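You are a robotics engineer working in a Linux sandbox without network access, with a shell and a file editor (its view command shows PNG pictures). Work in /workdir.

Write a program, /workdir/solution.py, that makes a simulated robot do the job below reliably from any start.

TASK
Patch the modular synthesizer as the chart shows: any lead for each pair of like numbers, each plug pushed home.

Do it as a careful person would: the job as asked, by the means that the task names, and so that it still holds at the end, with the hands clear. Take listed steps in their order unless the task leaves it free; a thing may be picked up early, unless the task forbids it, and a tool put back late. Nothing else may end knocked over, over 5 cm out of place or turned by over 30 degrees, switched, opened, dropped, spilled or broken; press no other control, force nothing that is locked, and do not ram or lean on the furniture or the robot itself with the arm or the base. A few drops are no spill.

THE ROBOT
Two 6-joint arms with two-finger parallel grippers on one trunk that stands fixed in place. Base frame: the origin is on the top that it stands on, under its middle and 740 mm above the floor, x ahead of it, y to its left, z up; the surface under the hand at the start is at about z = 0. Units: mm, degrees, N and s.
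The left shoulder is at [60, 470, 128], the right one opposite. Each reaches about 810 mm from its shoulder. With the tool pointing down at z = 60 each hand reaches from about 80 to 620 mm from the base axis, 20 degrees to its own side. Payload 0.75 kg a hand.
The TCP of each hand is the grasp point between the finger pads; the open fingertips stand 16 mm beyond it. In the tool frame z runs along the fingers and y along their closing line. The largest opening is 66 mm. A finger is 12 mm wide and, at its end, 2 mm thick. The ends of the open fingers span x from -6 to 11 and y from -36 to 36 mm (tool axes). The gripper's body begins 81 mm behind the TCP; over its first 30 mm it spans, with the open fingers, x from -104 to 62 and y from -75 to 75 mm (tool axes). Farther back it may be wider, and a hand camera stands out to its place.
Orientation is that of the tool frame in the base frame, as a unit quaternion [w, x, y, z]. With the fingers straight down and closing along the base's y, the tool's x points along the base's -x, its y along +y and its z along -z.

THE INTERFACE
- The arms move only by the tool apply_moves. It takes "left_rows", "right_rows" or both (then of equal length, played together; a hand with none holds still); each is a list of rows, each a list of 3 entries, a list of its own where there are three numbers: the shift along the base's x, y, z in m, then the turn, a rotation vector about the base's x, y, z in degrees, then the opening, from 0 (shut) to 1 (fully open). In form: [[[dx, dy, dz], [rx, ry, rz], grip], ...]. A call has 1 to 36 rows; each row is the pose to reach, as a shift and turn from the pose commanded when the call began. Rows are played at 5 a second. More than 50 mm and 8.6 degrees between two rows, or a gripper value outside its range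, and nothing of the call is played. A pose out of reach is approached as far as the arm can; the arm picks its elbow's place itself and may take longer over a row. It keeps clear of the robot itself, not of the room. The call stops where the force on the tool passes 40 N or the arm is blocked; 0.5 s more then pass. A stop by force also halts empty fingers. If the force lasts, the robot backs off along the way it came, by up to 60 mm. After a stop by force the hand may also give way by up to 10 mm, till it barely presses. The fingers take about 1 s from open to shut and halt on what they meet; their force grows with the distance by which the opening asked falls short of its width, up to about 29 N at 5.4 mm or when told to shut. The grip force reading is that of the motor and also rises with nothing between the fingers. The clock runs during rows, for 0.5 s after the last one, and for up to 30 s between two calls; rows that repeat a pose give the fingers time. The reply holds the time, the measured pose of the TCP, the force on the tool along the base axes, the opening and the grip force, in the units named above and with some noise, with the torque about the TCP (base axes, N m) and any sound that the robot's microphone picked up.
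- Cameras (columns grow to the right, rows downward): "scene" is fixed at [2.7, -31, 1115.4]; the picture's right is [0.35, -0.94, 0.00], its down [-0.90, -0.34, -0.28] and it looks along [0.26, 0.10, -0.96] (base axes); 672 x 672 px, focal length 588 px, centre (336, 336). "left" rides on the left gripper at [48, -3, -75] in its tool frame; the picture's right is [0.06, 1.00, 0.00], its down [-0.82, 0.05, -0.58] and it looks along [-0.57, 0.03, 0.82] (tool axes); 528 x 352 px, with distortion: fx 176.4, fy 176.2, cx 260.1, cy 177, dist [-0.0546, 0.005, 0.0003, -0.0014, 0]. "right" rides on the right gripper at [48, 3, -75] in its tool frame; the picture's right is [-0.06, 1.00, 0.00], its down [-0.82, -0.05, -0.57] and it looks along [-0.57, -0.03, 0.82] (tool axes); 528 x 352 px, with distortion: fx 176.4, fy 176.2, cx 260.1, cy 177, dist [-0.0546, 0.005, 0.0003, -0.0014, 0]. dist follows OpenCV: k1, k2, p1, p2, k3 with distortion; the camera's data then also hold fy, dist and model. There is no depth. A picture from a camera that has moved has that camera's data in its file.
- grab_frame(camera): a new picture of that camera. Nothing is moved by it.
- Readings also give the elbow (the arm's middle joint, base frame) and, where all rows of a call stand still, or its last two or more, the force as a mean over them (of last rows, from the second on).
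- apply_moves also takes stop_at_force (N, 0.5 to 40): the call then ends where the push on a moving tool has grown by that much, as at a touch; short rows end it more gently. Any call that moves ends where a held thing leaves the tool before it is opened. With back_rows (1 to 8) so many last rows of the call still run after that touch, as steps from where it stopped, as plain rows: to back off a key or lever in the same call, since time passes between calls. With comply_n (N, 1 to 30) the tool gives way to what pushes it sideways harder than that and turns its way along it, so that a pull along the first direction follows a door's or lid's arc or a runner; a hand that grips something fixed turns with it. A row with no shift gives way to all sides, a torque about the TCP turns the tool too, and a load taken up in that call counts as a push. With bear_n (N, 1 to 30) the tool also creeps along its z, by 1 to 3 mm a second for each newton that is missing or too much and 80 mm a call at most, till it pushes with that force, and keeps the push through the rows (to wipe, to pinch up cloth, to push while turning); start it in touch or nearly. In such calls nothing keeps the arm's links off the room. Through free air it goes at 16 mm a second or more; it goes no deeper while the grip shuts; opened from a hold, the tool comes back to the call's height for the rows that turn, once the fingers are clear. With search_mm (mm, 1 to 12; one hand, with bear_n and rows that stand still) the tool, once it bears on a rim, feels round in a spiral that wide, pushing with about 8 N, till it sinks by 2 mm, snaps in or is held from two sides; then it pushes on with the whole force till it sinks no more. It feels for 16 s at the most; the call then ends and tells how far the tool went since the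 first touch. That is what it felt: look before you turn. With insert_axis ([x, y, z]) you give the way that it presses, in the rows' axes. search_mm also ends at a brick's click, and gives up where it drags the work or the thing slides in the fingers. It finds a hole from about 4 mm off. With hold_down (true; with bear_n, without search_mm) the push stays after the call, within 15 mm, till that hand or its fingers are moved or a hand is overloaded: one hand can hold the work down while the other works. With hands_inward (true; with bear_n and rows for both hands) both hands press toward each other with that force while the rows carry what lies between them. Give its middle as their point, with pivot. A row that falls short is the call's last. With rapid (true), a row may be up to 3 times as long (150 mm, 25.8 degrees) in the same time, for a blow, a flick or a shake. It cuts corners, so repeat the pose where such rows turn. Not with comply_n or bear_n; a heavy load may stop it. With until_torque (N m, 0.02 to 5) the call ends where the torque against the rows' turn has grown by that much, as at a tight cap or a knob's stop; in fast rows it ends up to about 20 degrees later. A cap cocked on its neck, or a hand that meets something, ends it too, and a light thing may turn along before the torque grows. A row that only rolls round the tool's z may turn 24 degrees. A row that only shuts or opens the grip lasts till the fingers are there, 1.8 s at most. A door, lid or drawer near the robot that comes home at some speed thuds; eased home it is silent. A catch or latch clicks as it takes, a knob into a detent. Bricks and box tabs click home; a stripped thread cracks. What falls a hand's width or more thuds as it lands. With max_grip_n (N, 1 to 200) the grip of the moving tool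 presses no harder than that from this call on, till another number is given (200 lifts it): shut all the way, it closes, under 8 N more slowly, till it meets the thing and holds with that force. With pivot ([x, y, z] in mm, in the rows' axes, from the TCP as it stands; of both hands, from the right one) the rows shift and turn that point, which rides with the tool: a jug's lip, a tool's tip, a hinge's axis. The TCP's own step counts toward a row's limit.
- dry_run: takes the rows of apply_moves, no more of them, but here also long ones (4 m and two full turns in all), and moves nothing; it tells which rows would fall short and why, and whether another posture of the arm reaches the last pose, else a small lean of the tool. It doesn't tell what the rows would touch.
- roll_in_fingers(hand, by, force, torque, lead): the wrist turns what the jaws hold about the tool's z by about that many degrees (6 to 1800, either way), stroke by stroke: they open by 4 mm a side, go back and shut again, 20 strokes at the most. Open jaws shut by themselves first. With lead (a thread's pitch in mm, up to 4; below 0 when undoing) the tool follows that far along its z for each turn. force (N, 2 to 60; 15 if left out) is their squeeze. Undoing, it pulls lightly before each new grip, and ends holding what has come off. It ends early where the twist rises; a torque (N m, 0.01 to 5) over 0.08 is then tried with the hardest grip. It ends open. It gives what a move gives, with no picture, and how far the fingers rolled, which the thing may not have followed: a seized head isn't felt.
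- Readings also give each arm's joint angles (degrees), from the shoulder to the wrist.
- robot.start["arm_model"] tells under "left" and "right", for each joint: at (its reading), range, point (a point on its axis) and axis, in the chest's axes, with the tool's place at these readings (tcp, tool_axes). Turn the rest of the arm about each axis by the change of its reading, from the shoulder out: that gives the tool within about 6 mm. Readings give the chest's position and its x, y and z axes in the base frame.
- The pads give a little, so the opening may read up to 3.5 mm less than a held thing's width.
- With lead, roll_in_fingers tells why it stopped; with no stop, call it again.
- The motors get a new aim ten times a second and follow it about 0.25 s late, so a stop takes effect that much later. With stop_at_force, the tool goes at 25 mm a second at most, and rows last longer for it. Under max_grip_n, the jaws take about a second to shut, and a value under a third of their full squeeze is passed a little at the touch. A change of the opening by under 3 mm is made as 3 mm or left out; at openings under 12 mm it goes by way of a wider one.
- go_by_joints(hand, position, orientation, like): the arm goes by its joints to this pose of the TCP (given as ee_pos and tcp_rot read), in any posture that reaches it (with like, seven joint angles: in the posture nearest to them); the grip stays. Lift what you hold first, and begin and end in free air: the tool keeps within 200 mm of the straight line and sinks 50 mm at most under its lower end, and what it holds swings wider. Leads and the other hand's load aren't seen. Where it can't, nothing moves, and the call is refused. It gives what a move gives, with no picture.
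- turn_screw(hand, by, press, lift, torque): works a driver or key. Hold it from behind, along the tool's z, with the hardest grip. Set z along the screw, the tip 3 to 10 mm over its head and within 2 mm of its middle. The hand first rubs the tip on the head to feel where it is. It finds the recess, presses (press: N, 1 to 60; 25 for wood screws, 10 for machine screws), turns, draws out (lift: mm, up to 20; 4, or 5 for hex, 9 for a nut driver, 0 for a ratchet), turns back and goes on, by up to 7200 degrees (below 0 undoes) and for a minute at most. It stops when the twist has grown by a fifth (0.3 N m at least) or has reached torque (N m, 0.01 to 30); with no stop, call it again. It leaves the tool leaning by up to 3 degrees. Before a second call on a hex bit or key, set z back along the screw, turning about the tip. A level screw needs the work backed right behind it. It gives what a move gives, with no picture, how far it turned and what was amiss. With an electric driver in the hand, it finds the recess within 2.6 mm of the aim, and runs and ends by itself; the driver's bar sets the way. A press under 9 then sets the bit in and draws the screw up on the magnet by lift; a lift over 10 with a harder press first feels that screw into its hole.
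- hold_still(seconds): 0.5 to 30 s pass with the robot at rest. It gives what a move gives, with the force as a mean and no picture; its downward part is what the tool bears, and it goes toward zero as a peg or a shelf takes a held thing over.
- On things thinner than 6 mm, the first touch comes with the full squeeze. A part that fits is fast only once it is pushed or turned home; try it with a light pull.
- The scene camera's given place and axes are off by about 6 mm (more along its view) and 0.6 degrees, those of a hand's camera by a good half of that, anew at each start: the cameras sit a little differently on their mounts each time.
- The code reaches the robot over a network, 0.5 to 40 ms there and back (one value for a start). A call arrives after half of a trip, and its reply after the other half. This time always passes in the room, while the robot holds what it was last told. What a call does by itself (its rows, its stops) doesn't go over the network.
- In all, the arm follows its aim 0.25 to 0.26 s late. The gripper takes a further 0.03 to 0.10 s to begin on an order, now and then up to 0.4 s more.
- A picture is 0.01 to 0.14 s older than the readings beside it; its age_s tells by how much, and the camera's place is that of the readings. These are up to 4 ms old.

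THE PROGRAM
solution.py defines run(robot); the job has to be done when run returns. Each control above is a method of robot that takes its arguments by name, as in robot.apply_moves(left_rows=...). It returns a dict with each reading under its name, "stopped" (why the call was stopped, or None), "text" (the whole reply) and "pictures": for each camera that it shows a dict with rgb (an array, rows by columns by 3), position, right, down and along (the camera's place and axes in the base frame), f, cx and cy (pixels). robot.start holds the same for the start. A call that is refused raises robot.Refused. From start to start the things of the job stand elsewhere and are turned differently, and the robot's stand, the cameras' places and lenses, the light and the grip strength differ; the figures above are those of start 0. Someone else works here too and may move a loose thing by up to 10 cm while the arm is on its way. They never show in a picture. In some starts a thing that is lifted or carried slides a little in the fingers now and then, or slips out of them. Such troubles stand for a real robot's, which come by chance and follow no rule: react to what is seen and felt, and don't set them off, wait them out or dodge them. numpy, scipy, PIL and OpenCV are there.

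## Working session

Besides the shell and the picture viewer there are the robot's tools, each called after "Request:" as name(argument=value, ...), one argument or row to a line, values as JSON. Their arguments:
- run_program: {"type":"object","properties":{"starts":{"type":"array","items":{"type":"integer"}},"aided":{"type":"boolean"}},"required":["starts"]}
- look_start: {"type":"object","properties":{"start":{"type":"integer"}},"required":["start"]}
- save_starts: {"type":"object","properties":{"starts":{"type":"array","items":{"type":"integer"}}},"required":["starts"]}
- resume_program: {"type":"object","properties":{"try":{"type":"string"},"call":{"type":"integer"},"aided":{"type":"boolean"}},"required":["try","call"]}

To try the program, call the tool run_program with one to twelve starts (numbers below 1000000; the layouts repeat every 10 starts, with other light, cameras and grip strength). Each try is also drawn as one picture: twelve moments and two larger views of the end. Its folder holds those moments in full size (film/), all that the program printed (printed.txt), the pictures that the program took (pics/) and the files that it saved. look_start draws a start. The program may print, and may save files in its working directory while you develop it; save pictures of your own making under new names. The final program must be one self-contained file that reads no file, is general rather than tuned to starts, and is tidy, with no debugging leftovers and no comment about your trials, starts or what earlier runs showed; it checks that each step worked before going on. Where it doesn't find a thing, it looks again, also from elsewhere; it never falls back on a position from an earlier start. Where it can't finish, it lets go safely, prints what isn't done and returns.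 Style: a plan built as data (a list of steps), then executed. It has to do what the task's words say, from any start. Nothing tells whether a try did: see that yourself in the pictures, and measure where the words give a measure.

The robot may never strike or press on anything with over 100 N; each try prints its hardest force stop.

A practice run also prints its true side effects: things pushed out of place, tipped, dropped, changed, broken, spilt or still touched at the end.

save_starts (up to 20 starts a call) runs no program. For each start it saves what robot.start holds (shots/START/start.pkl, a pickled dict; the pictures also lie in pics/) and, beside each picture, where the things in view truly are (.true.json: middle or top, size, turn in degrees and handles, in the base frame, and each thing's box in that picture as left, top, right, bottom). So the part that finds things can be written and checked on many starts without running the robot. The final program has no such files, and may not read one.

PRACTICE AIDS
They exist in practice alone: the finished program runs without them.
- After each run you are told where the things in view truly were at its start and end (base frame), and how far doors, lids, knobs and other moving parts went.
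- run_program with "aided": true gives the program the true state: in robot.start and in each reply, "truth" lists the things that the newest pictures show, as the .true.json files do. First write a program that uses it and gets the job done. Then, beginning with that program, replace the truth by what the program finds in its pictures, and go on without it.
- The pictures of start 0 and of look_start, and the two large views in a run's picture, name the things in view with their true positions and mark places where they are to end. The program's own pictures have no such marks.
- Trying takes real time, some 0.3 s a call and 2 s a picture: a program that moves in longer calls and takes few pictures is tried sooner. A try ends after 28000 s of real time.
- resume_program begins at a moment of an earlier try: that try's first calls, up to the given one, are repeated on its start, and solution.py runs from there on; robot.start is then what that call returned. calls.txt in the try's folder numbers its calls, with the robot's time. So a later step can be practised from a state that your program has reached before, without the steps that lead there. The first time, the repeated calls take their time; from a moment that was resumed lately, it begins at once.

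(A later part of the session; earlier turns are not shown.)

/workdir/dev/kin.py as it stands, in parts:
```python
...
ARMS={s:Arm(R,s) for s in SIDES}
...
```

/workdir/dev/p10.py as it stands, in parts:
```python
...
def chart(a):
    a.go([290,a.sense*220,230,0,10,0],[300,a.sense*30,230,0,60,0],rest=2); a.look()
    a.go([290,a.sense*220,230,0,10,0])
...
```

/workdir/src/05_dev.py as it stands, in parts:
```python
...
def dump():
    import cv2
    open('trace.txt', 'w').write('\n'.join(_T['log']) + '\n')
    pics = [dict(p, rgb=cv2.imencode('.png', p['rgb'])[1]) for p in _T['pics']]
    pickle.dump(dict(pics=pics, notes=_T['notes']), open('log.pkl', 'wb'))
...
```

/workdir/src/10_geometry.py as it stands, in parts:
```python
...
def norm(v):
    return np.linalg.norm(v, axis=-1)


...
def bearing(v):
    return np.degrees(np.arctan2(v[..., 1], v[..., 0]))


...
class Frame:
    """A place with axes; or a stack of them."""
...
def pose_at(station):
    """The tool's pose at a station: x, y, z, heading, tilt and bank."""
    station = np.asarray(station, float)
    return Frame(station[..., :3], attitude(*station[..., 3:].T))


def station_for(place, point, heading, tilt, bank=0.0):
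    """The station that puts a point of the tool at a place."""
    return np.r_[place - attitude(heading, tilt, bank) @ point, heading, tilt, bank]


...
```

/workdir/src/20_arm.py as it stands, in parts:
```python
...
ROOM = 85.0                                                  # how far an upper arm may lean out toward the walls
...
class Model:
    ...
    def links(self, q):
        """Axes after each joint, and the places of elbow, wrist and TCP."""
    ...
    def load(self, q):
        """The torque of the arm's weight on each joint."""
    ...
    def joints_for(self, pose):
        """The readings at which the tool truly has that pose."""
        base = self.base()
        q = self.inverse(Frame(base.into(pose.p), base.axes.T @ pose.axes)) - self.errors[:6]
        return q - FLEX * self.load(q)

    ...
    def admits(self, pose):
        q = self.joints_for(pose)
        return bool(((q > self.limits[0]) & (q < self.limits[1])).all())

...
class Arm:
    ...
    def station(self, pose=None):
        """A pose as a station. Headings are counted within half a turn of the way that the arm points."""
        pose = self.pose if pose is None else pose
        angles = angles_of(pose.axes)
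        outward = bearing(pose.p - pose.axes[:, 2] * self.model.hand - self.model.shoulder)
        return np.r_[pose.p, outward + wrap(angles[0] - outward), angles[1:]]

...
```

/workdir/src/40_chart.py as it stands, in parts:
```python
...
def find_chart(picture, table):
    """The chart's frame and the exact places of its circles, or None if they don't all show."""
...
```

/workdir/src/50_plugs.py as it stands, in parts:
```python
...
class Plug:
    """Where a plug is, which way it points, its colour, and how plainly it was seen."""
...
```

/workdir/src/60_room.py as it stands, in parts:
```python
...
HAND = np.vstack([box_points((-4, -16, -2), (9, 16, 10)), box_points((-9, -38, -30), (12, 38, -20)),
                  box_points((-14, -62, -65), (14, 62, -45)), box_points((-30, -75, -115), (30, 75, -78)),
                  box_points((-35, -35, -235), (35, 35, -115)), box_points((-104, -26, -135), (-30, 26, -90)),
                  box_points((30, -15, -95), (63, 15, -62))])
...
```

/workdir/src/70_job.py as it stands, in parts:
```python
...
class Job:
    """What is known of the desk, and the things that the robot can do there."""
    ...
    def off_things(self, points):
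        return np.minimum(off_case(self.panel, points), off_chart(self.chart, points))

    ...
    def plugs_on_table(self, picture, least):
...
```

```bash
cd /workdir && cat src/30_panel.py src/40_chart.py src/50_plugs.py src/60_room.py dev/dv.py dev/kin.py
```

```text
# ---------------------------------------------------------------- the synthesizer

# The panel's frame lies on its face, amid the jacks: x toward the knobs, y to the left.
COLUMNS = 10
JACK_PITCH, ROW_PITCH = 32.0, 40.0
JACKS = np.array([[x, ((COLUMNS - 1) / 2 - i) * JACK_PITCH, 0]
                  for x in (ROW_PITCH / 2, -ROW_PITCH / 2) for i in range(COLUMNS)])
CASE_FRONT, CASE_BACK, CASE_HALF_WIDTH, CASE_HEIGHT = -50.0, 102.0, 173.0, 52.0
KNOB_ROW = 64.0
MODULE_COLOURS = np.array([[205, 170, 40], [120, 180, 140], [215, 135, 85], [125, 160, 210], [200, 195, 200]], float)


def disc_filter(step):
    """Answers to the dark disc round a jack."""
    t = np.arange(-9, 9.01, step)
    r = np.hypot(*np.meshgrid(t, t))
    disc, around = (r > 3.5) & (r < 6.3), (r > 6.7) & (r < 9)
    return (around / around.sum() - disc / disc.sum()).astype(np.float32)


def find_jacks(picture, height):
    """Find the grid of jacks anywhere in a picture: their indices and pixels, or None."""
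    plane = grid(np.arange(60, 520.0), np.arange(-340, 340.0), height)
    image = picture.sample(plane)
    score = cv2.filter2D(np.log(image.max(2).astype(np.float32) + 30), -1, disc_filter(1))
    score[ndi.minimum_filter(image.max(2), 17) == 0] = 0
    spots = np.argwhere((score == ndi.maximum_filter(score, 15)) & (score > 0.2))
    spots = spots[np.argsort(-score[tuple(spots.T)])[:45]]
    flat, layout = spots @ [1, 1j], JACKS[:, :2] @ [1, 1j]
    smooth = cv2.blur(image, (7, 7)) + 1.0
    wanted = np.repeat(MODULE_COLOURS / MODULE_COLOURS.sum(1, keepdims=True), 2, axis=0)
    design = np.c_[JACKS[:, :2], np.ones(len(JACKS))]
    probes = (np.array([-42, -6, 36, KNOB_ROW, 80])[:, None] + ROW_PITCH / 2) / ROW_PITCH
    best, found, seen = 16.0, None, set()
    for a, b in itertools.permutations(flat, 2):
        scale = (b - a) / (1j * JACK_PITCH)
        if not (0.8 < abs(scale) < 1.2 and abs(np.angle(scale)) < 1.0):
            continue
        for anchor in layout:
            guess = a + (layout - anchor) * scale
            for _ in range(3):
                gaps = np.abs(guess[:, None] - flat)
                hit, nearest = gaps.min(1) < 7, gaps.argmin(1)
                if min(hit[:COLUMNS].sum(), hit[COLUMNS:].sum()) < 2:
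                    break
                guess = design @ np.linalg.lstsq(design[hit], flat[nearest[hit]], rcond=None)[0]
            else:
                key = tuple(np.where(hit, nearest, -1))
                if key in seen:
                    continue
                seen.add(key)
                at = guess[COLUMNS:] + (guess[:COLUMNS] - guess[COLUMNS:]) * probes
                colour = smooth[np.clip(at.real.astype(int), 0, plane.shape[0] - 1),
                                np.clip(at.imag.astype(int), 0, plane.shape[1] - 1)]
                value = colour.max(2)
                like = np.exp(-(norm(colour / colour.sum(2, keepdims=True) - wanted) / 0.08) ** 2) * (value > 50)
                merit = (hit * np.tile(like[1], 2)).sum() + like[[0, 2, 4]].sum() + ((value[3] < 0.6 * value[2]) * like[2]).sum()
                if merit > best:
                    best, found = merit, (np.flatnonzero(hit), picture.pixel(plane[tuple(spots[nearest[hit]].T)]))
    return found


def measure_jacks(picture, panel, reach, among=range(len(JACKS))):
    """Indices and exact pixels of the free jacks that lie within reach of where they are expected."""
    step, disc = 0.25, disc_filter(0.25)
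    offsets = np.arange(-reach - 9, reach + 9.01, step)
    value = picture.rgb.max(2).astype(np.float32)
    indices, pixels = [], []
    for k in among:
        sight = panel.out(JACKS[k]) - picture.frame.p
        if -sight[2] / (sight @ sight) < 0.0018 or not picture.shows(panel.out(JACKS[k] + grid([-7, 7], [-7, 7]))).all():
            continue
        patch = picture.sample(panel.out(JACKS[k] + grid(offsets, offsets)), value, cv2.INTER_CUBIC)
        bright = np.percentile(patch, 90) + 1
        top = peak(cv2.matchTemplate(patch, disc, cv2.TM_CCORR) / bright)
        if top is None or top[1] < 0.25:
            continue
        i, j = np.round(top[0]).astype(int)
        if np.percentile(patch[i:i + len(disc), j:j + len(disc)][disc > 0], 5) > 0.4 * bright:
            indices.append(k)
            pixels.append(picture.pixel(panel.out(JACKS[k] + np.r_[top[0] * step - reach, 0])))
    return np.array(indices, int), np.array(pixels).reshape(-1, 2)


def resect(picture, points, pixels, stiffness=0.01):
    """The picture, placed so that those points fall on those pixels."""
    def moved(x):
        return picture.placed(Frame(picture.frame.p + x[:3], turn(x[3:]) @ picture.frame.axes))

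    fit = least_squares(lambda x: np.r_[(moved(x).pixel(points) - pixels).ravel(), x * stiffness],
                        np.zeros(6), loss='soft_l1', f_scale=0.5)
    return moved(fit.x)


def sharpen(picture, panel, indices, pixels):
    """From some roughly found jacks to all that can be measured exactly; None if they don't fit the grid."""
    for reach in (5, 2, None):
        if len(indices) < 5 or np.ptp(JACKS[indices, 0]) == 0:
            return None
        picture = resect(picture, panel.out(JACKS[indices]), pixels)
        if reach:
            indices, pixels = measure_jacks(picture, panel, reach)
    good = norm(picture.pixel(panel.out(JACKS[indices])) - pixels) < 0.5
    return (indices[good], pixels[good]) if good.sum() >= max(5, 0.7 * len(good)) else None


def level_fit(local, world):
    """The level frame that best takes the local points to the others."""
    a, b = local - local.mean(0), world - world.mean(0)
    axes = spin(2, np.degrees(np.angle(np.sum((b[:, :2] @ [1, 1j]) * (a[:, :2] @ [1, -1j])))))
    return Frame(world.mean(0) - axes @ local.mean(0), axes)


def adjust(models, panel, sightings):
    """Fit both arms' errors and the panel's place to all sightings (picture, indices, pixels) of the jacks.

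    Returns the panel and each sighting's misfit in pixels.
    """
    size = len(ERROR_SIZES)

    def misfits(x):
        frame, result = Frame(x[:3], spin(2, x[3])), [None] * len(sightings)
        for k, (side, model) in enumerate(models.items()):
            model.errors = x[4 + k * size:4 + (k + 1) * size].copy()
            own = [n for n, s in enumerate(sightings) if s[0].side == side]
            if own:
                cameras = model.true_pose(np.array([sightings[n][0].q for n in own])) @ model.camera()
                for n, p, axes in zip(own, cameras.p, cameras.axes):
                    picture, indices, pixels = sightings[n]
                    result[n] = picture.image_of((frame.out(JACKS[indices]) - p) @ axes) - pixels
        return frame, result

    def residuals(x):
        off = np.concatenate(misfits(x)[1])
        return np.r_[(off / (1 + norm(off)[:, None] ** 2) ** 0.25).ravel(),
                     x[4:] / np.tile(ERROR_SIZES, len(models)), (x[2] - CASE_HEIGHT) / 15]

    start = np.concatenate([panel.p, [bearing(panel.axes[:, 0])]] + [model.errors for model in models.values()])
    frame, result = misfits(least_squares(residuals, start, method='lm', ftol=1e-3).x)
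    return frame, np.array([norm(off).mean() for off in result])


# ---------------------------------------------------------------- the chart

# The chart's frame lies amid its lower edge: x up its face, y to the left.
CHART_SLOPE, CHART_LENGTH, CHART_HALF_WIDTH = 60.0, 305.0, 210.0
CIRCLES = np.array([[x, ((COLUMNS - 1) / 2 - i) * 40.1, 0] for x in (217, 150) for i in range(COLUMNS)])


def ring_filter(step):
    """Answers to a white circle with a dark rim."""
    t = np.arange(-18, 18.01, step)
    r = np.hypot(*np.meshgrid(t, t))
    white, rim = (r > 11.5) & (r < 14.5), (r > 15.8) & (r < 17.8)
    return (white / white.sum() - rim / rim.sum()).astype(np.float32)


def chart_frame(x):
    return Frame(x[..., :3], spin(2, x[..., 3]) @ spin(1, -x[..., 4]))


def find_chart(picture, table):
    """The chart's frame and the exact places of its circles, or None if they don't all show."""
    white = np.log(picture.rgb.min(2).astype(np.float32) + 20)
    plane = chart_frame(np.array([picture.frame.p[0] + 250, 0, table, 0, CHART_SLOPE]))
    face = picture.sample(plane.out(grid(np.arange(340.0), np.arange(-420, 420.0))), white)
    score = np.max([cv2.filter2D(face, -1, ring_filter(18 / n)) for n in (14, 16, 18, 20, 23)], axis=0)
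    score = ndi.maximum_filter(score.clip(0, 0.5), 5)
    eye, best = plane.into(picture.frame.p), (0, None)
    for yaw in range(-30, 31, 2):
        feet = grid(np.arange(-110, 110.0, 4), np.arange(-170, 170.0, 4)).reshape(-1, 3) + plane.p
        sight = plane.into(feet[:, None] + CIRCLES @ (spin(2, yaw) @ plane.axes).T) - eye
        at = eye[:2] - sight[..., :2] * eye[2] / sight[..., 2:] + [0, 420]
        merit = ndi.map_coordinates(score, np.moveaxis(at, -1, 0), order=0).mean(1)
        best = max(best, (merit.max(), np.r_[feet[merit.argmax()], yaw, CHART_SLOPE]), key=lambda b: b[0])
    x = best[1]
    if x is None:
        return None
    for reach in (7, 3):
        offsets = np.arange(-reach - 18, reach + 18.01, 0.5)
        frame, places = chart_frame(x), []
        for circle in CIRCLES:
            patch = picture.sample(frame.out(circle + grid(offsets, offsets)), white)
            top = peak(cv2.matchTemplate(patch, ring_filter(0.5), cv2.TM_CCORR))
            if top is None or top[1] < 0.06:
                return None
            places.append(frame.out(circle + np.r_[top[0] * 0.5 - reach, 0]))
        pixels = picture.pixel(places)
        x = least_squares(lambda y: np.r_[(picture.pixel(chart_frame(y).out(CIRCLES)) - pixels).ravel(),
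                                          0.2 * (y[4] - CHART_SLOPE)], x, loss='soft_l1').x
    if norm(picture.pixel(chart_frame(x).out(CIRCLES)) - pixels).max() > 2.5:
        return None
    return chart_frame(x), np.array(places)


def like_numbers(picture, chart, places):
    """The pairs of circles that hold the same number, or None if that isn't plain."""
    offsets = np.arange(-14, 14.01, 0.5)
    square, grey = grid(offsets, offsets) @ chart.axes.T, picture.rgb.mean(2).astype(np.float32)
    inside = np.hypot(*np.meshgrid(offsets, offsets)) < 13.5
    glyphs = []
    for place in places:
        patch = picture.sample(place + square, grey, cv2.INTER_CUBIC)
        ink = ((1 - patch / np.percentile(patch[inside], 85)) * inside).astype(np.float32)
        glyphs.append(cv2.GaussianBlur(ink, (0, 0), 1.5) - 0.8 * cv2.GaussianBlur(ink, (0, 0), 6))
    like = np.array([[cv2.matchTemplate(np.pad(a, 3), b, cv2.TM_CCORR_NORMED).max() for b in glyphs] for a in glyphs])
    np.fill_diagonal(like, -1)
    mates = like.argmax(1)
    ranked = np.sort(like, axis=1)
    trace('glyphs', ranked[:, -1].min(), (ranked[:, -1] - ranked[:, -2]).min())    #DEV
    if (mates[mates] != np.arange(len(mates))).any() or ranked[:, -1].min() < 0.85:
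        return None
    return [(a, int(b)) for a, b in enumerate(mates) if a < b]


# ---------------------------------------------------------------- seeing plugs

# A plug is measured from the middle of its body: along it toward the tip, and across it.
BODY, RADIUS, TIP, RELIEF = 13.0, 5.0, 27.0, -23.0
ON_PLUG = [[(s, t) for s in (-10, 0, 10)] for t in (0, -3.2, 3.2)] + [[(-17, 0), (-22, 0), (-28, 0)]]
OFF_PLUG = ([[(s, t) for s in (-9, 0, 9)] for t in (-8, 8)]
            + [[(-20, -6.2), (-20, 6.2), (-30, -5.5), (-30, 5.5)], [(18, -4), (18, 4), (20, 0), (25, 0), (31, 0)]])
PATTERN = np.concatenate(ON_PLUG + OFF_PLUG)
PARTS = np.cumsum([len(part) for part in ON_PLUG + OFF_PLUG])


class Plug:
    """Where a plug is, which way it points, its colour, and how plainly it was seen."""

    def __init__(self, centre, axis, tone=None, merit=0.0):
        self.centre, self.axis, self.tone, self.merit = np.array(centre, float), unit(axis), tone, merit

    def at(self, along):
        return self.centre + self.axis * along

    def carried(self, frame):
        return Plug(frame.out(self.centre), frame.axes @ self.axis, self.tone, self.merit)


def in_sight(picture, points):
    """Whether points are in the picture and not behind the fingers."""
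    eye = picture.tool.into(picture.frame.p)
    sight = picture.tool.into(points) - eye
    crossing = eye + sight * (7 - eye[0]) / np.minimum(sight[..., :1], -1e-3)
    return picture.shows(points, 4) & ((crossing[..., 2] > 23) | (np.abs(crossing[..., 1]) < picture.width / 2 - 1))


def likeness(picture, centres, axes):
    """How much the picture looks like a plug at each of those places, and the tone that it would have."""
    across = unit(np.cross(axes, centres - picture.frame.p))
    points = centres[:, None] + axes[..., None, :] * PATTERN[:, :1] + across[:, None] * PATTERN[:, 1:]
    seen = picture.sample(points, picture.tones)
    tone = seen[:, :PARTS[2]].mean(1)
    apart = norm(seen - tone[:, None])
    contrast = np.median(apart[:, PARTS[3]:], axis=1)
    same = np.exp(-((apart + 0.02) / (0.7 * contrast[:, None] + 1e-3)) ** 3)
    middle, one, other, tail, left, right, neck, ahead = (part.mean(1) for part in np.split(same, PARTS[:-1], axis=1))
    merit = middle * one * other * (0.3 + 0.7 * tail) * (1 - 0.7 * left) * (1 - 0.7 * right) * (1 - neck) * (1 - ahead)
    return merit * picture.shows(points).all(1), tone


def spot_plugs(picture, plane, axes, least=0.45):
    """Plugs whose middles lie on a plane (a grid of points 2 mm apart), pointing along one of the axes."""
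    image = picture.sample(plane, cv2.blur(picture.rgb, (3, 3)))
    odd = (norm(tone_of(image) - tone_of(cv2.medianBlur(image, 21))) > 0.09) & in_sight(picture, plane)
    odd &= np.cumsum(odd).reshape(odd.shape) < 30000
    if not odd.any():
        return []
    merits = np.zeros(odd.shape + (len(axes),), np.float32)
    merits[odd] = np.array([likeness(picture, plane[odd], axis)[0] for axis in axes]).T
    best = merits.max(2)
    tops = (best == ndi.maximum_filter(best, 7)) & (best > least)
    if not tops.any():
        return []
    centres, axes = plane[tops], axes[merits[tops].argmax(1)]
    merit, tone = likeness(picture, centres, axes)
    return sorted(map(Plug, centres, axes, tone, merit), key=lambda plug: -plug.merit)


def rim(picture, centre, axis):
    """Points of a plug's outline as that camera sees it, and the way outward at each."""
    sight = centre - picture.frame.p
    across = unit(np.cross(axis, sight))
    points, outward = [], []
    for sign in (-1, 1):
        for along, radius in [(s, RADIUS) for s in (-10, -6, -2, 2, 6, 10)] + [(-18, 3.1), (-21, 2.8)]:
            points.append(centre + axis * along + across * sign * radius)
            outward.append(across * sign)
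        for end, t in ((1, 2.6), (1, 3.6), (-1, 4.2)):
            view = unit(sight + axis * end * BODY) @ axis
            bulge = np.sqrt((RADIUS ** 2 - t ** 2) * view ** 2 / (1 - view ** 2))
            points.append(centre + axis * end * (BODY + bulge) + across * sign * t)
            outward.append(axis * end)
    return np.array(points), np.array(outward)


def fit_plug(pictures, plug, firmness=(0.02, 0.02, 0.02), straightness=(1.0, 1.0, 1.0)):
    """The plug, moved till its outline fits the pictures; the weights tie its place and axis to what they were."""
    steps = np.arange(-3, 3.01, 0.2)
    x = np.zeros(6)
    for reach in (2.5, 1.5, 1.0):
        edges = []
        for picture in pictures:
            centre, axis = plug.centre + x[:3], unit(plug.axis + x[3:])
            points, outward = rim(picture, centre, axis)
            seen = picture.sample(points[:, None] + outward[:, None] * steps[:, None], picture.tones, cv2.INTER_CUBIC)
            apart = norm(seen - likeness(picture, centre[None], axis)[1])
            slope = ndi.gaussian_filter1d(apart, 1.5, axis=1, order=1).clip(0) ** 3 * np.exp(-(steps / reach) ** 4)
            shift = (slope @ steps) / (slope.sum(1) + 1e-12)
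            strength = np.cbrt(slope.sum(1))
            edges.append((unit(points + outward * shift[:, None] - picture.frame.p),
                          np.minimum(strength / (np.median(strength) + 1e-9), 1)))

        def residuals(y):
            parts = [y[:3] * firmness, y[3:] * straightness]
            for picture, (rays, weights) in zip(pictures, edges):
                points, outward = rim(picture, plug.centre + y[:3], unit(plug.axis + y[3:]))
                parts.append(((unit(points - picture.frame.p) - rays) * outward).sum(1) * picture.lens[0, 0] * weights)
            return np.concatenate(parts)

        x = least_squares(residuals, x, loss='soft_l1', f_scale=0.3, x_scale=[1] * 3 + [0.05] * 3, ftol=1e-3).x
    centre, axis = plug.centre + x[:3], unit(plug.axis + x[3:])
    merits, tones = zip(*[likeness(picture, centre[None], axis) for picture in pictures])
    return Plug(centre, axis, tones[-1][0], float(np.mean(merits)))


def lying_plugs(picture, plane, least):
    """The plugs that lie level on a plane, the plainest first."""
    spotted = spot_plugs(picture, plane, level(np.arange(0, 360, 12.0)), 0.6 * least)[:14]
    plugs = [fit_plug([picture], plug, (0.02, 0.02, 10), (1, 1, 100)) for plug in spotted]
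    plugs = [p for p in plugs if p.merit > least and in_sight(picture, np.array([p.at(TIP), p.at(RELIEF)])).all()]
    return sorted(plugs, key=lambda plug: -plug.merit)


def hanging_plug(picture, near, reach, tone):
    """The plug of about that tone which hangs within reach of a place; or None."""
    ahead = unit((near - picture.frame.p) * [1, 1, 0])
    across = np.cross(UP, ahead)
    axes = unit(np.arange(-0.3, 0.31, 0.1)[:, None] * across - UP)
    upright = grid(np.arange(-reach, reach, 2.0), np.arange(-reach, reach, 2.0)) @ np.array([UP, across, ahead])
    spotted = [plug for scale in 1.15 ** np.arange(-3, 4)
               for plug in spot_plugs(picture, picture.frame.p + scale * (near - picture.frame.p) + upright, axes, 0.15)]

    def worth(plug):
        return plug.merit * np.exp(-(norm((plug.tone - tone)[1:]) / (0.4 + 0.5 * norm(tone[1:]))) ** 2)

    plugs = [fit_plug([picture], plug, straightness=(8, 8, 8)) for plug in sorted(spotted, key=worth)[-6:]]
    best = max(plugs, key=worth, default=None)
    trace('hanging', *([worth(best), best.merit, best.centre - near] if best else []))    #DEV
    return best if best and worth(best) > 0.3 else None


def common_axis(views):
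    """The axis of a hanging plug from views (camera's place, plug), each of which shows only its lean to the side."""
    normals = np.array([unit(np.cross(plug.centre - eye, plug.axis)) for eye, plug in views])
    lean = np.linalg.solve(normals[:, :2].T @ normals[:, :2] + 0.005 * np.eye(2), normals[:, :2].T @ normals[:, 2])
    return unit(np.r_[lean, -1])


def follow_cord(picture, plug, count):
    """Points of the cord behind a lying plug, 5 mm apart, and its bearing at each."""
    points, ways = [plug.at(RELIEF) - 2 * UP], [bearing(-plug.axis)]
    bends = np.arange(-18, 19, 3.0)
    for _ in range(count):
        probes = points[-1] + level(ways[-1] + bends)[:, None] * np.arange(2, 15.0, 2)[:, None]
        miss = norm(picture.sample(probes, picture.tones) - plug.tone).mean(1)
        ways.append(ways[-1] + bends[np.argmin(miss * (1 + (bends / 40) ** 2))])
        points.append(points[-1] + 5 * level(ways[-1]))
    return np.array(points), ndi.uniform_filter1d(ways, 3)


def clutter(picture, place, way):
    """How much of the room that the fingers need on both sides of a place is taken up by other things."""
    frame = Frame(place, spin(2, way))
    ground = np.median(picture.sample(frame.out(grid(np.arange(-30, 31, 3.0), np.arange(-30, 31, 3.0))), picture.tones), axis=(0, 1))
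    room = picture.sample(frame.out(grid(np.arange(-8, 9.0), np.r_[-14:-4.0, 5:15.0])), picture.tones)
    return float((norm((room - ground)[..., 1:]) > 0.17).mean())


# ---------------------------------------------------------------- keeping clear

def box_points(low, high):
    """Points all over the faces of a box."""
    spans = [np.linspace(a, b, int((b - a) / 18) + 2) for a, b in zip(low, high)]
    points = np.array(list(itertools.product(*spans)))
    return points[((points == low) | (points == high)).any(1)]


# Fingers, rails, motor and the two camera brackets, in the tool's frame.
HAND = np.vstack([box_points((-4, -16, -2), (9, 16, 10)), box_points((-9, -38, -30), (12, 38, -20)),
                  box_points((-14, -62, -65), (14, 62, -45)), box_points((-30, -75, -115), (30, 75, -78)),
                  box_points((-35, -35, -235), (35, 35, -115)), box_points((-104, -26, -135), (-30, 26, -90)),
                  box_points((30, -15, -95), (63, 15, -62))])


def off_case(panel, points):
    """How far points are, at least, from the synthesizer with its knobs."""
    x, y, z = np.moveaxis(panel.into(points), -1, 0)
    return np.max([x - CASE_BACK, CASE_FRONT - x, np.abs(y) - CASE_HALF_WIDTH, z - np.where(x > 45, 18, 4)], axis=0)


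def off_chart(chart, points):
    """How far points are, at least, from the chart with its stand."""
    x, y, z = np.moveaxis(chart.into(points), -1, 0)
    return np.max([x - CHART_LENGTH, np.abs(y) - CHART_HALF_WIDTH, z], axis=0)


def off_robot(points):
    """How far points of the table are from the feet of the robot's pole and arms."""
    x, y = points[..., 0], np.abs(points[..., 1])
    return np.minimum(np.hypot(x, y) - 60, np.maximum(x - 165, 360 - y))
import glob, pickle, sys, os
for _f in ['src/05_dev.py']+sorted(glob.glob('src/[1-9]*.py')): exec(compile(open(_f).read(),_f,'exec'))
np.set_printoptions(precision=2,suppress=True,linewidth=200)
def load(run):
    run=glob.glob(f'runs/{run}*')[0]
    L=pickle.load(open(f'{run}/log.pkl','rb')); out=[]
    for n,d in enumerate(L['pics']):
        p=Picture.__new__(Picture); p.__dict__.update(d); p.rgb=cv2.imdecode(d['rgb'],1); p.frame=Frame(d['p'],d['axes']); p.tool=Frame(*d['tool']); p.n=n; out.append(p)
    return out,L['notes']
def save(f,im): cv2.imwrite(f,im[...,::-1] if im.ndim==3 else im)
def tile(ims,cols,f='v/m.png',labels=None):
    h=max(i.shape[0] for i in ims); w=max(i.shape[1] for i in ims)
    W=np.zeros((h*((len(ims)+cols-1)//cols),w*min(cols,len(ims)),3),np.uint8)
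    for k,i in enumerate(ims):
        i=np.ascontiguousarray(i if i.ndim==3 else np.dstack([i]*3))
        if labels is not None: cv2.putText(i,str(labels[k]),(3,14),0,.45,(0,255,255),1)
        W[h*(k//cols):h*(k//cols)+i.shape[0],w*(k%cols):w*(k%cols)+i.shape[1]]=i
    save(f,W)
def zoom(im,s): return cv2.resize(im,None,fx=s,fy=s,interpolation=cv2.INTER_CUBIC if s>1 else cv2.INTER_AREA)
def upright(p,J,w=22,lo=-8,hi=62,st=.14):
    d=unit((J-p.frame.p)*[1,1,0]); s=np.cross(d,UP)
    zs=np.arange(hi,lo,-st); xs=np.arange(-w,w,st)
    im=p.sample(J+zs[:,None,None]*UP+xs[None,:,None]*s,how=cv2.INTER_CUBIC)
    im=np.ascontiguousarray((255*(im/255.)**.55).astype(np.uint8))
    for z in range(0,hi,5): cv2.line(im,(0,int((hi-z)/st)),(8 if z%10 else 16,int((hi-z)/st)),(255,0,0))
    return im
def snapshot(N,call=None):
    class J: pass
    j=J(); j.arms={'left':'left','right':'right'}
    s=[s for s in N['snap'] if call is None or s[0]<=call][-1]
    j.__dict__.update(_unpack(s[2],j)[0]); j.models=_unpack(s[2],j)[1]; return j
def marked(p,pts,crop=(60,210,185,335),s=4):
    im=zoom(p.rgb[crop[0]:crop[1],crop[2]:crop[3]],s)
    for group,col in zip(pts,[(0,255,255),(255,255,0),(255,0,255),(0,255,0)]):
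        for uv in p.pixel(np.array(group).reshape(-1,3)): cv2.circle(im,tuple(np.round(((uv-[crop[2],crop[0]])+.5)*s-.5).astype(int).tolist()),1,col,-1)
    return im[::-1,::-1]
if __name__=='__main__':
    os.path.exists("v/m.png") and os.remove("v/m.png")
    P,N=load(sys.argv[1]); mode,cols,sc=sys.argv[2],int(sys.argv[3]),float(sys.argv[4]); ids=[]
    for a in sys.argv[5:]:
        if a[0].isalpha(): ids+=[p.n for p in P if p.who==a]
        elif '-' in a: x,y=a.split('-'); ids+=list(range(int(x),min(int(y)+1,len(P))))
        else: ids.append(int(a))
    crop={'f':np.s_[:,:],'h':np.s_[:230,70:450],'c':np.s_[60:210,185:335]}[mode]
    tile([zoom(P[i].rgb[crop][::-1,::-1],sc) for i in ids],cols,labels=[f'{i} {P[i].side[0]} {P[i].who}' for i in ids])
import sys; sys.path.insert(0,'dev')
from dv import *
class R: start=pickle.load(open('shots/0/start.pkl','rb'))
ARMS={s:Arm(R,s) for s in SIDES}
def why(stations,side='left',full=False):
    a=ARMS[side]; m=a.model; stations=[np.r_[s,[0]*(6-len(s))] for s in stations]; counts=row_counts(stations)
    pts=np.vstack([stations[0]]+[np.linspace(x,y,n+1)[1:] for x,y,n in zip(stations,stations[1:],counts)])
    q=m.joints_for(pose_at(pts)); lean=m.links(q)[0][1][:,1,2]*m.upper*a.sense
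    bad=~((q>m.limits[0])&(q<m.limits[1])).all(1)|(lean>ROOM)
    for p,x,l in list(zip(pts[bad|full],q[bad|full],lean[bad|full]))[::2]: print(p.round(),x.round(),l.round())
    print('rows',len(q),'min',np.nanmin(q,0).round(),'max',np.nanmax(q,0).round(),'lean',np.nanmax(lean).round(),'step',np.nanmax(np.abs(np.diff(q,axis=0))).round())
```

```bash
cd /workdir && for s in 0 1 3; do echo == $s; tail -12 runs/029_start$s/trace.txt | cut -c1-420; done; ls runs; ls runs/029_start1
```

```text
== 0
  #66 pic 28 right see
hanging 0.17 0.46 [23.1, -38.98, 1.04]
setback no plug is seen hanging
  #67 play right t=101.6 at [119.8, -26.7, 204.0, 60.2, 52.0, 0.3] F [-0.44, 0.55, -2.79] w 65.9 [-0.14, -0.61, -0.46, -0.24, 0.25, -0.09]
  #68 pic 29 right see
hanging 0.14 0.26 [34.04, 39.73, -75.1]
setback no plug is seen hanging
  #69 play right t=103.4 at [120.0, -26.7, 202.7, 60.1, 51.9, 0.2] F [0.34, -3.61, -0.3] w 65.9 [0.22, 0.5, -0.5, -0.38, 0.36, 0.36]
  #70 pic 30 right see
hanging 0.14 0.26 [41.55, 50.8, -82.36]
setback no plug is seen hanging
SETBACK the hanging plug was not caught
== 1
glyphs 0.97 0.03
SNAP 54 chart
  #55 play left t=78.7 at [158.7, 217.8, 157.4, -10.3, -0.6, 0.3] F [0.52, -0.09, 1.57] w 66.0 [0.0, -0.22, 0.67, -0.21, -0.12, 0.45]
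  #55 play right t=78.7 at [260.3, -300.5, 232.0, -0.0, -0.0, -0.0] F [2.53, 2.71, 2.21] w 66.0 [-0.11, -0.69, 0.91, -0.09, -0.55, -0.22]
  #56 pic 25 left fetch
plugs [262.91, 249.59, 0.77] [296.0, 245.02, 0.7]
  #57 play left t=83.2 at [265.8, 278.5, 66.9, 82.1, -0.1, 0.4] F [-0.17, -0.39, 1.45] w 66.0 [0.27, 0.07, -0.18, -0.44, 0.84, 1.12]
  #58 pic 26 left pick
pick 0.65 0.08 [272.95, 355.57, 9.95, 84.85, 0.0, 0.0] 80
  #59 play left t=85.0 at [271.4, 358.8, 35.8, 85.4, 0.2, 0.3] F [2.4, -2.12, -0.83] w 19.8 [0.23, -0.92, -0.26, 0.02, 0.56, -0.53]
  #60 play left t=86.5 at [268.6, 360.9, 13.8, 85.1, 0.6, 0.9] F [-2.5, 0.2, 5.6] w 19.1 [0.66, 1.68, 0.18, 0.28, -2.05, -0.21] !! stopped in row 4 (left hand): the force on the tool passed its limit at 48 N (the readings are from after the stop); the commanded pose is now the measured one
SETBACK an arm was held up
== 3
glyphs 0.98 0.04
SNAP 54 chart
  #55 play left t=77.9 at [160.3, 222.1, 158.0, -9.6, -0.4, -0.2] F [0.68, -0.35, 1.79] w 66.0 [0.77, 0.77, -0.11, -0.37, 0.23, 0.54]
  #55 play right t=77.9 at [259.4, -300.5, 228.9, 0.1, -0.2, 0.0] F [-2.3, -1.68, -1.8] w 66.0 [0.12, 0.63, -0.69, -0.27, 0.18, 0.37]
  #56 pic 25 left fetch
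plugs [82.35, 218.17, 0.69] [272.61, 266.35, 0.67] [305.65, 269.05, 0.66] [110.48, 200.35, 0.59]
  #57 play left t=81.8 at [92.8, 238.5, 67.7, 57.4, 15.0, 0.2] F [-0.49, -0.79, 1.62] w 66.0 [-0.57, 0.51, 0.18, -0.27, 0.22, 0.22]
  #58 pic 26 left pick
pick 0.79 0.18 [135.93, 305.92, 7.14, 61.7, 15.0, 0.0] 80
  #59 play left t=83.6 at [132.8, 299.3, 36.2, 61.4, 15.0, -0.4] F [-0.13, -3.0, -0.77] w 19.6 [-0.39, -0.4, 0.25, 0.26, 0.07, -0.42]
  #60 play left t=85.2 at [136.4, 306.9, 12.6, 61.6, 15.3, 0.2] F [-0.1, -0.5, 4.5] w 19.6 [0.08, 1.57, 0.85, -0.23, -1.83, 0.77] !! stopped in row 4 (left hand): the force on the tool passed its limit at 41 N (the readings are from after the stop); the commanded pose is now the measured one
SETBACK an arm was held up
002_start0
003_start0
004_start0
004_start10
004_start21
005_start0
005_start21
006_start0
007_start0
008_start0
009_start0
010_start0
011_start0
012_start0
013_start0
013_start10
014_start0
015_start0
015_start1
015_start2
015_start3
015_start4
015_start5
015_start6
015_start7
015_start8
015_start9
016_start0
017_start0
018_start0
019_start0
020_start0
021_start0
022_start0
023_start0
024_start0
025_start0
026_start0
027_start0
027_start1
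027_start3
027_start6
028_start0
029_start0
029_start1
029_start3
calls.txt
film
film.png
log.pkl
pics
printed.txt
solution.py
trace.txt
```

```bash
cd /workdir && cat > dev/t30.py <<'E'
import sys; sys.path.insert(0,'dev')
from kin import *
m=ARMS['left'].model
print(m.limits, m.hand, m.upper, m.fore, m.shoulder)
P,N=load('015_start0'); print([(p.n,p.side[0],p.who) for p in P][22:], {k:len(v) for k,v in N.items()})
for k,v in N.items():
    if k not in('start',): print(k,str(v[-1])[:300])
E
python3 dev/t30.py; cat dev/p10.py | head -50; python3 -c "
import json
d=json.load(open('/workdir/shots/0/pics/000_scene.true.json')); print(len(d)); print(str(d)[:900])"
```

```text
[[-171.   -100.     29.23 -171.      9.   -171.  ]
 [ 171.     66.    174.    171.    122.    171.  ]] 199.7352748014231 305.9087935970458 300.0296318699205 [ 60. 470. 128.]
[(22, 'r', 'survey'), (23, 'l', 'chart'), (24, 'l', 'scan'), (25, 'l', 'scan'), (26, 'l', 'scan'), (27, 'l', 'scan'), (28, 'l', 'scan'), (29, 'r', 'chart'), (30, 'r', 'scan'), (31, 'r', 'scan'), (32, 'r', 'scan'), (33, 'r', 'scan'), (34, 'r', 'scan')] {'calib': 1}
calib {'errors': {'left': array([ 1.9 ,  0.22, -0.1 , -5.2 , -0.17, -2.02,  1.56, -2.65, -6.38, -0.05, -0.32,  0.07, -0.08, -1.22, -0.34,  0.23, -0.29, -0.  ]), 'right': array([-0.89, -0.54,  0.21,  1.83,  1.11, -0.72, -1.93,  1.29,  0.64, -0.24, -0.26, -0.03,  0.08,  1.22,  0.34,  0.06,  0.03, -0.  ])}, 

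def survey(arms):
    models={s:a.model for s,a in arms.items()}
    travel({a:[[250,a.sense*330,230,0,0,0]] for a in arms.values()})
    panel=None; sightings=[]
    for a in arms.values():
        s=a.sense
        a.go([290,s*60,165,0,-10,0],rest=2)
        pic=a.look(); f=find_jacks(pic,48)
        if panel is None: panel=level_fit(JACKS[f[0]],pic.on_level(f[1],48))
        sightings.append((pic,)+sharpen(pic,panel,*f)); panel,m=adjust(models,panel,sightings)
        for x,y,z,head,tilt in [(70,110,70,0,-25),(20,60,60,-30,0),(0,20,90,-80,5),(20,40,75,-50,45),(20,110,75,-25,45),(0,-40,50,0,50),(0,90,100,-70,30),(20,120,130,0,0),(20,150,90,50,-30),(0,150,80,90,-40),(0,170,140,80,-20)]:
            st=np.r_[panel.out([x,s*y,z]),s*head,tilt,0]
            if not a.reaches(st): trace('skip',st); continue
            a.go(st,rest=2); pic=a.look()
            f=sharpen(pic,panel,*measure_jacks(pic,panel,12))
            if f is None: trace('none'); continue
            pre=norm(pic.pixel(panel.out(JACKS[f[0]]))-f[1]).mean()
            sightings.append((pic,)+f); panel,m=adjust(models,panel,sightings)
            trace('calib',len(f[0]),pre,m.max(),panel.p)
        a.go([250,s*330,230,0,0,0])
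    for a in arms.values(): trace('errors',a.model.errors)
    note('calib',dict(errors={s:m.errors for s,m in models.items()},panel=(panel.p,panel.axes)))
    return panel
def chart(a):
    a.go([290,a.sense*220,230,0,10,0],[300,a.sense*30,230,0,60,0],rest=2); a.look()
    a.go([290,a.sense*220,230,0,10,0])
def scan(a):
    s=a.sense
    for x,y,z,h,t in ((160,220,160,-10,0),(270,300,160,-10,0),(360,340,160,-10,10),(450,380,160,-10,20),(520,400,150,-10,25)):
        a.go([x,s*y,z,s*h,t,0],rest=2); a.look()
    a.go([250,s*350,230,0,0,0])
def run(robot):
    try:
        arms={s:Arm(robot,s) for s in SIDES}
        panel=survey(arms)
        for a in arms.values(): chart(a); scan(a)
    finally: dump()
2
{'time_s': 0.0, 'things': [{'name': 'red patch lead', 'centre': [206.0, 391.0, 4.0], 'corners': [[219.0, 464.0, 5.0], [199.0, 465.0, 3.0], [177.0, 305.0, 5.0], [212.0, 308.0, 5.0]], 'top_z': 7.0, 'box': [129, 312, 205, 361]}, {'name': 'red plug', 'centre': [173.0, 282.0, 5.0], 'size': [10.0, 10.0, 50.0], 'yaw': 168.0, 'tilt': 90, 'foot_top_z': [-1.0, 11.0], 'box': [198, 360, 220, 375]}, {'name': 'red plug', 'centre': [206.0, 285.0, 5.0], 'size': [10.0, 10.0, 50.0], 'yaw': 167.0, 'tilt': 90, 'foot_top_z': [-1.0, 11.0], 'box': [204, 343, 225, 359]}, {'name': 'orange patch lead', 'centre': [245.0, 397.0, 2.0], 'corners': [[274.0, 312.0, 5.0], [248.0, 472.0, 2.0], [227.0, 470.0, 2.0], [243.0, 312.0, 5.0]], 'top_z': 5.0, 'box': [133, 298, 216, 331]}, {'name': 'orange plug', 'centre': [247.0, 290.0, 5.0], 'size': [10.0, 10.0, 50.0], 'yaw': 39.0, 'tilt': 90, 'foot_top_z': [0.0, 10.0], 'box': [2
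```

View /workdir/start0/pics/000_scene.png

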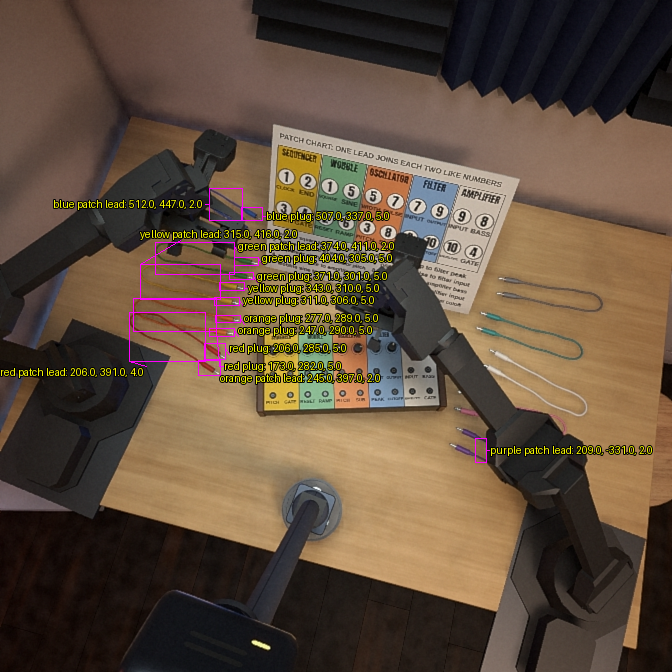

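```bash
cd /workdir && cat > dev/lay.py <<'E'
import sys; sys.path.insert(0,'dev')
from kin import *
def layout(s):
    f=f'dev/_lay{s}.pkl'
    job=Job(R)
    if not os.path.exists(f):
        P,N=load(f'015_start{s}'); job.panel=Frame(*N['calib'][0]['panel'])
        ch=[find_chart(p,job.table) for p in P if p.who=='chart']; ch=[c for c in ch if c]
        job.chart=ch[0][0]; plugs=[]
        for p in P:
            if p.who=='scan':
                for g in job.plugs_on_table(p,0.42):
                    if all(norm(g.centre-c)>9 for c,a,t in plugs): plugs.append((g.centre,g.axis,g.tone))
        pickle.dump(((job.panel.p,job.panel.axes),(job.chart.p,job.chart.axes),plugs),open(f,'wb'))
    a,b,plugs=pickle.load(open(f,'rb')); job.panel=Frame(*a); job.chart=Frame(*b)
    return job,sorted([Plug(*p) for p in plugs],key=lambda p:(p.centre[1]<0,p.centre[0]))
E
cat > dev/t31.py <<'E'
import sys; sys.path.insert(0,'dev')
from lay import *
for s in range(10):
    try: job,plugs=layout(s)
    except Exception as e: print(s,'fail',e); continue
    print(s,job.panel.p.round(),bearing(job.panel.axes[:,0]).round(),len(plugs))
    out=[]
    for g in plugs:
        arm=job.arms['left' if g.centre[1]>0 else 'right']; code=''
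        for way,tilt,c in ((g.axis,0,'R'),(g.axis,-15,'r'),(-g.axis,0,'N'),(-g.axis,-33,'S')):
            ok='.'
            for bank in (0,10,-10,20,-20,30,-30):
                st=arm.station(pose_at(station_for(g.centre,[2.7,0,11.5],bearing(way),tilt,bank)))
                pose=pose_at(st); q=arm.model.joints_for(pose)
                lean=arm.model.links(q)[0][1][1,2]*arm.model.upper*arm.sense
                if arm.model.admits(pose) and lean<ROOM and job.off_things(pose.out(HAND)).min()>5: ok=c if bank==0 else str(abs(bank)//10); break
            code+=ok
        out.append(f'{g.centre[0]:.0f},{g.centre[1]:.0f}:{code}')
    print('   ',' '.join(out))
E
python3 dev/t31.py
```

```text
0 [234.  15.  53.] 22.0 20
    173,286:RrNS 207,290:RrNS 247,293:RrNS 277,292:RrNS 310,309:RrNS 343,313:RrNS 371,303:R1NS 403,307:R2NS 475,346:23NS 507,339:..2S 198,-222:RrNS 231,-224:RrNS 269,-207:RrNS 306,-206:RrNS 367,-232:RrNS 400,-237:RrNS 437,-197:R1NS 470,-195:R3NS 528,-215:2.NS 560,-209:..NS
1 fail list index out of range
2 [311.  11.  44.] 5.0 19
    189,124:RrN2 219,109:212. 237,244:RrNS 269,244:RrNS 326,242:RrNS 359,246:RrNS 403,289:RrNS 435,294:R1NS 521,281:...S 553,288:...S 209,-202:RrNS 240,-188:11NS 312,-271:RrNS 333,-271:RrNS 357,-210:RrNS 382,-205:R1NS 441,-251:RrNS 472,-240:1.NS 567,-229:...S
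3 fail list index out of range
4 [259.   9.  50.] -11.0 20
    113,221:RrNS 137,212:RrNS 260,252:RrNS 296,246:RrNS 358,242:RrNS 390,241:RrNS 413,291:RrNS 449,291:R2NS 540,246:...S 573,243:...S 176,-224:RrNS 210,-222:RrNS 254,-243:RrNS 288,-246:RrNS 327,-239:RrNS 359,-228:RrNS 409,-288:RrNS 472,-289:2.NS 496,-290:..1S 529,-299:..NS
5 [248. -20.  47.] 11.0 19
    211,242:RrNS 239,225:R1NS 305,207:R.NS 339,225:R2NS 374,238:RrNS 407,228:RrNS 445,237:R1NS 480,232:R2NS 498,397:RrNS 509,240:3.NS 550,239:..NS 140,-274:RrNS 171,-265:RrNS 255,-256:RrNS 273,-262:RrNS 298,-277:RrNS 332,-270:RrNS 474,-319:3.NS 507,-323:..NS
6 [282.  48.  49.] -2.0 21
    100,133:RrNS 133,128:RrNS 242,281:RrNS 255,227:.... 276,275:RrNS 317,300:RrNS 350,301:RrNS 384,288:R.NS 417,290:R.NS 465,334:3.NS 497,341:..NS 155,-140:RrNS 188,-135:111S 313,-243:RrNS 332,-239:RrNS 369,-224:RrNS 405,-221:RrNS 437,-236:RrNS 471,-239:R2NS 523,-230:2..S 555,-230:...S
7 fail list index out of range
8 fail list index out of range
9 [300.   0.  48.] -9.0 20
    124,242:RrNS 154,228:RrNS 207,266:RrNS 239,258:RrNS 369,226:RrNS 401,220:RrNS 436,238:RrNS 469,234:R.NS 518,280:12NS 552,277:3.NS 123,-133:RrNS 151,-151:R1NS 273,-230:RrNS 306,-228:R1NS 343,-326:RrNS 368,-242:RrNS 384,-328:RrNS 397,-256:R.NS 519,-314:13NS 547,-296:3.2S
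```

```bash
cd /workdir && ls -lt --time-style=full-iso dev | awk '{print $7,$9}' | cut -c1-5,19- | tr '\n' ' '; cat dev/p6.py dev/p9.py dev/t22.py dev/t21.py| cut -c1-220; grep -n "pick\|shut\|!!" runs/029_start0/trace.txt | cut -c1-500
```

```text
  23:26 _lay9.pkl 23:26 _lay6.pkl 23:25 _lay5.pkl 23:25 _lay4.pkl 23:25 _lay2.pkl 23:25 _lay0.pkl 23:25 t31.py 23:25 lay.py 23:25 t30.py 23:19 _res.py 23:19 p17.py 23:13 p11.py 23:10 p16.py 23:06 t22.py 23:04 t20.py 23:04 dv.py 22:56 p15.py 22:49 p14.py 22:44 kin.py 22:44 p13.py 22:43 t21.py 22:39 p12.py 22:29 t7.py 22:25 p8.py 22:21 p10.py 22:15 p9.py 22:12 res0.py 22:12 mkres.py 22:09 p7.py 22:06 mock.py 22:02 p6.py 22:02 cal0.py 22:01 p5.py 21:57 p4.py 21:56 t6.py 21:55 t5.py 21:55 fits.pkl 21:54 t3.py 21:54 t4.py 21:50 p3.py 21:50 kin0.py 21:49 t2.py 21:49 t1.py 21:49 geo.py 21:47 p2.py 21:45 mont.py 21:44 p1.py 21:44 lib0.py 
def st_of(point, local, head, tilt):
    return np.r_[point-attitude(head,tilt)@local,head,tilt,0]
def fr(st): return Frame(st[:3],attitude(*st[3:]))
def run(robot):
    try:
        arms={s:Arm(robot,s) for s in SIDES}; panel=preset(arms); a,b=arms['left'],arms['right']
        scene=lambda: robot.grab_frame(camera='scene')
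        b.go([250,-200,200,30,10,0],[310,60,120,80,40,0])
        C=np.array([311,306,5.]); t=unit([.13,-.99,0]); head=bearing(-t); G=np.array([1,0,13.]); T=-38
        a.opening=26
        g=C+t*2
        a.go([300,300,200,20,0,0],st_of(g+50*UP,G,head,T)); a.look(); b.look()
        a.go(st_of(g+12*UP,G,head,T),rest=1); a.settle(fr(st_of(g+12*UP,G,head,T)),1,3); a.look(); b.look()
        for z in (6,3,1,0,-1):
            a.go(st_of(g+z*UP,G,head,T),rest=2)
        a.look(); b.look()
        tip=a.pose.into(C+25*t); axis=t@a.pose.axes; trace('held',tip,axis)
        a.grip(0); a.look(); b.look()
        a.go(st_of(g+60*UP,G,head,T)); a.look(); b.look()
        a.go([300,280,130,40,0,0]); a.look(); b.look(); scene()
        b.go([310,-90,130,100,40,0])
        J=panel.out(JACKS[3]); H=-25
        a.go([260,230,130,H,52,0]); a.look(); b.look(); scene()
        a.go(st_of(J+30*UP,tip,H,90+T)); a.look(); b.look(); scene()
        b.go([290,-20,110,115,35,0])
        a.go(st_of(J+5*UP,tip,H,90+T),rest=1); a.settle(fr(st_of(J+5*UP,tip,H,90+T)),.7,4); a.look(); b.look()
        for z in (2,0,-2,-4,-7,-10,-14,-18):
            a.play([a.aim(a.model.joints_for(fr(st_of(J+z*UP,tip,H,90+T))),a.q)]*3 if z>0 else [a.model.inverse(a.model.forward(a.command).shifted(UP*(z-last)))]*3,free=False); last=z
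            trace('tip',panel.into(a.pose.out(tip))-JACKS[3]); a.look(); b.look()
        scene()
    finally: dump()

def jac(m,q,point):
    f=m.forward(q+np.vstack([np.zeros(6),.01*np.eye(6)])); p=f.p+f.axes@point
    return (p[1:]-p[0])/np.radians(.01)/1000
def run(robot):
    try:
        arms={s:Arm(robot,s) for s in SIDES}
        C0=np.array([.6,.3,.3,1.,.5,1])
        for a in arms.values(): a.opening=0; a.go([250,a.sense*330,230,0,0,0])
        for a in arms.values():
            s=a.sense; m=a.model
            for x,y,h,t in ((110,225,-10,45),(110,225,-70,0),(110,225,30,-35)):
                a.go([x,s*y,150,s*h,t,0],[x,s*y,35,s*h,t,0])
                for z in range(30,-20,-4):
                    a.go([x,s*y,a.pose.p[2]-5,s*h,t,0],rest=2)
                    if a.force[2]>7: break
                for F in ((0,0,-10),(0,0,-18),(6,0,-18),(0,6,-18),(-6,0,-18),(0,-6,-18),(0,0,-24),(0,0,-8)):
                    c=a.q-SAG*m.load(a.q)+C0*(jac(m,a.q,[0,0,16])@F)
                    a.play([(a.command+c)/2,c,c,c],free=False)
                    note('push',dict(side=a.side,q=a.q,lag=a.command-a.q+SAG*m.load(a.q),F=a.force,T=a.reply[a.side+'_ft_torque'],want=F,stop=a.reply['stopped']))
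                a.command=a.command
                a.play([m.joints_for(a.pose.shifted(15*UP))])
                a.go([x,s*y,150,s*h,t,0])
            a.go([250,s*330,230,0,0,0])
    finally: dump()
import sys; sys.path.insert(0,'dev')
from kin import *
from scipy.spatial import cKDTree
P=np.array([220,0,200.])
for hs,ho,to,ahead,aside,up in [(55,55,52,66,-46,30),(45,55,45,45,-45,35),(35,65,45,45,-30,40),(25,70,45,55,-25,40),(20,70,45,70,0,55),(25,65,40,50,-25,50),(30,75,40,40,-25,45)]:
    a=station_for(P,HOLD,hs,52)   # right = subject
    b=station_for(P-spin(2,-ho)@[ahead,aside,-up],HOLD,-ho,to)
    A,B=pose_at(a),pose_at(b); cam=B@ARMS['left'].model.camera()
    d=P-cam.p
    print((hs,ho,to,ahead,aside,up),'gap',cKDTree(A.out(HAND)).query(B.out(HAND))[0].min().round(),'range',norm(d).round(),'off plane',(hs-bearing(d)).round(),'down',np.degrees(np.arcsin(-d[2]/norm(d))).round(),b)
    why([b,b]); why([a,a],'right')
import sys; sys.path.insert(0,'dev')
from dv import *
st=pickle.load(open('shots/0/start.pkl','rb')); m=Model(st,'left'); print(m.upper,m.fore,m.hand,m.limits)
def ok(s):
    q=m.joints_for(pose_at(np.array([s,s],float)))
    lean = m.links(q)[0][1][:, 1, 2] * m.upper
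    return ((q>m.limits[0])&(q<m.limits[1])).all() and lean.max()<ROOM
for z in (400,430,460,490):
    print(z,[(y,next((t for t in range(0,100,2) if ok([150,y,z,-70,t,0])),None)) for y in (0,40,80,120,160,200,250,300)])
print([(y,[h for h in range(-100,-20,10) if ok([150,y,160,h,50,0])]) for y in (0,-40,-80,-120,-160,-200)])
83:  #56 pic 25 left pick
84:pick 0.76 0.18 [190.54, 386.23, 13.91, 87.89, 15.0, 0.0] 80
85:  #57 play left t=84.8 at [188.7, 370.5, 47.4, 86.8, 14.8, 0.1] F [2.3, -3.5, 0.1] w 19.6 [-2.13, -0.55, 1.6, -0.65, -1.23, -0.53] !! left hand out of reach, approached as far as the arm can: row 3 (row 3: the arm would meet the robot's body; short by 11.0 mm and 1.0 degrees)
86:  #58 play left t=85.7 at [189.5, 381.3, 32.5, 87.5, 15.3, 0.4] F [0.1, -0.2, 2.0] w 19.6 [-1.28, 3.6, 2.87, -1.34, -5.92, 1.23] !! left hand out of reach, approached as far as the arm can: row 2 (row 2: the arm would meet the robot's body; short by 10.0 mm and 1.0 degrees)
89:shut left t=86.8 at [189.4, 381.4, 32.1, 87.5, 15.4, 0.5] F [-0.57, -0.57, 1.69] w 0.0 22.50
91:  #61 pic 26 left pick
```

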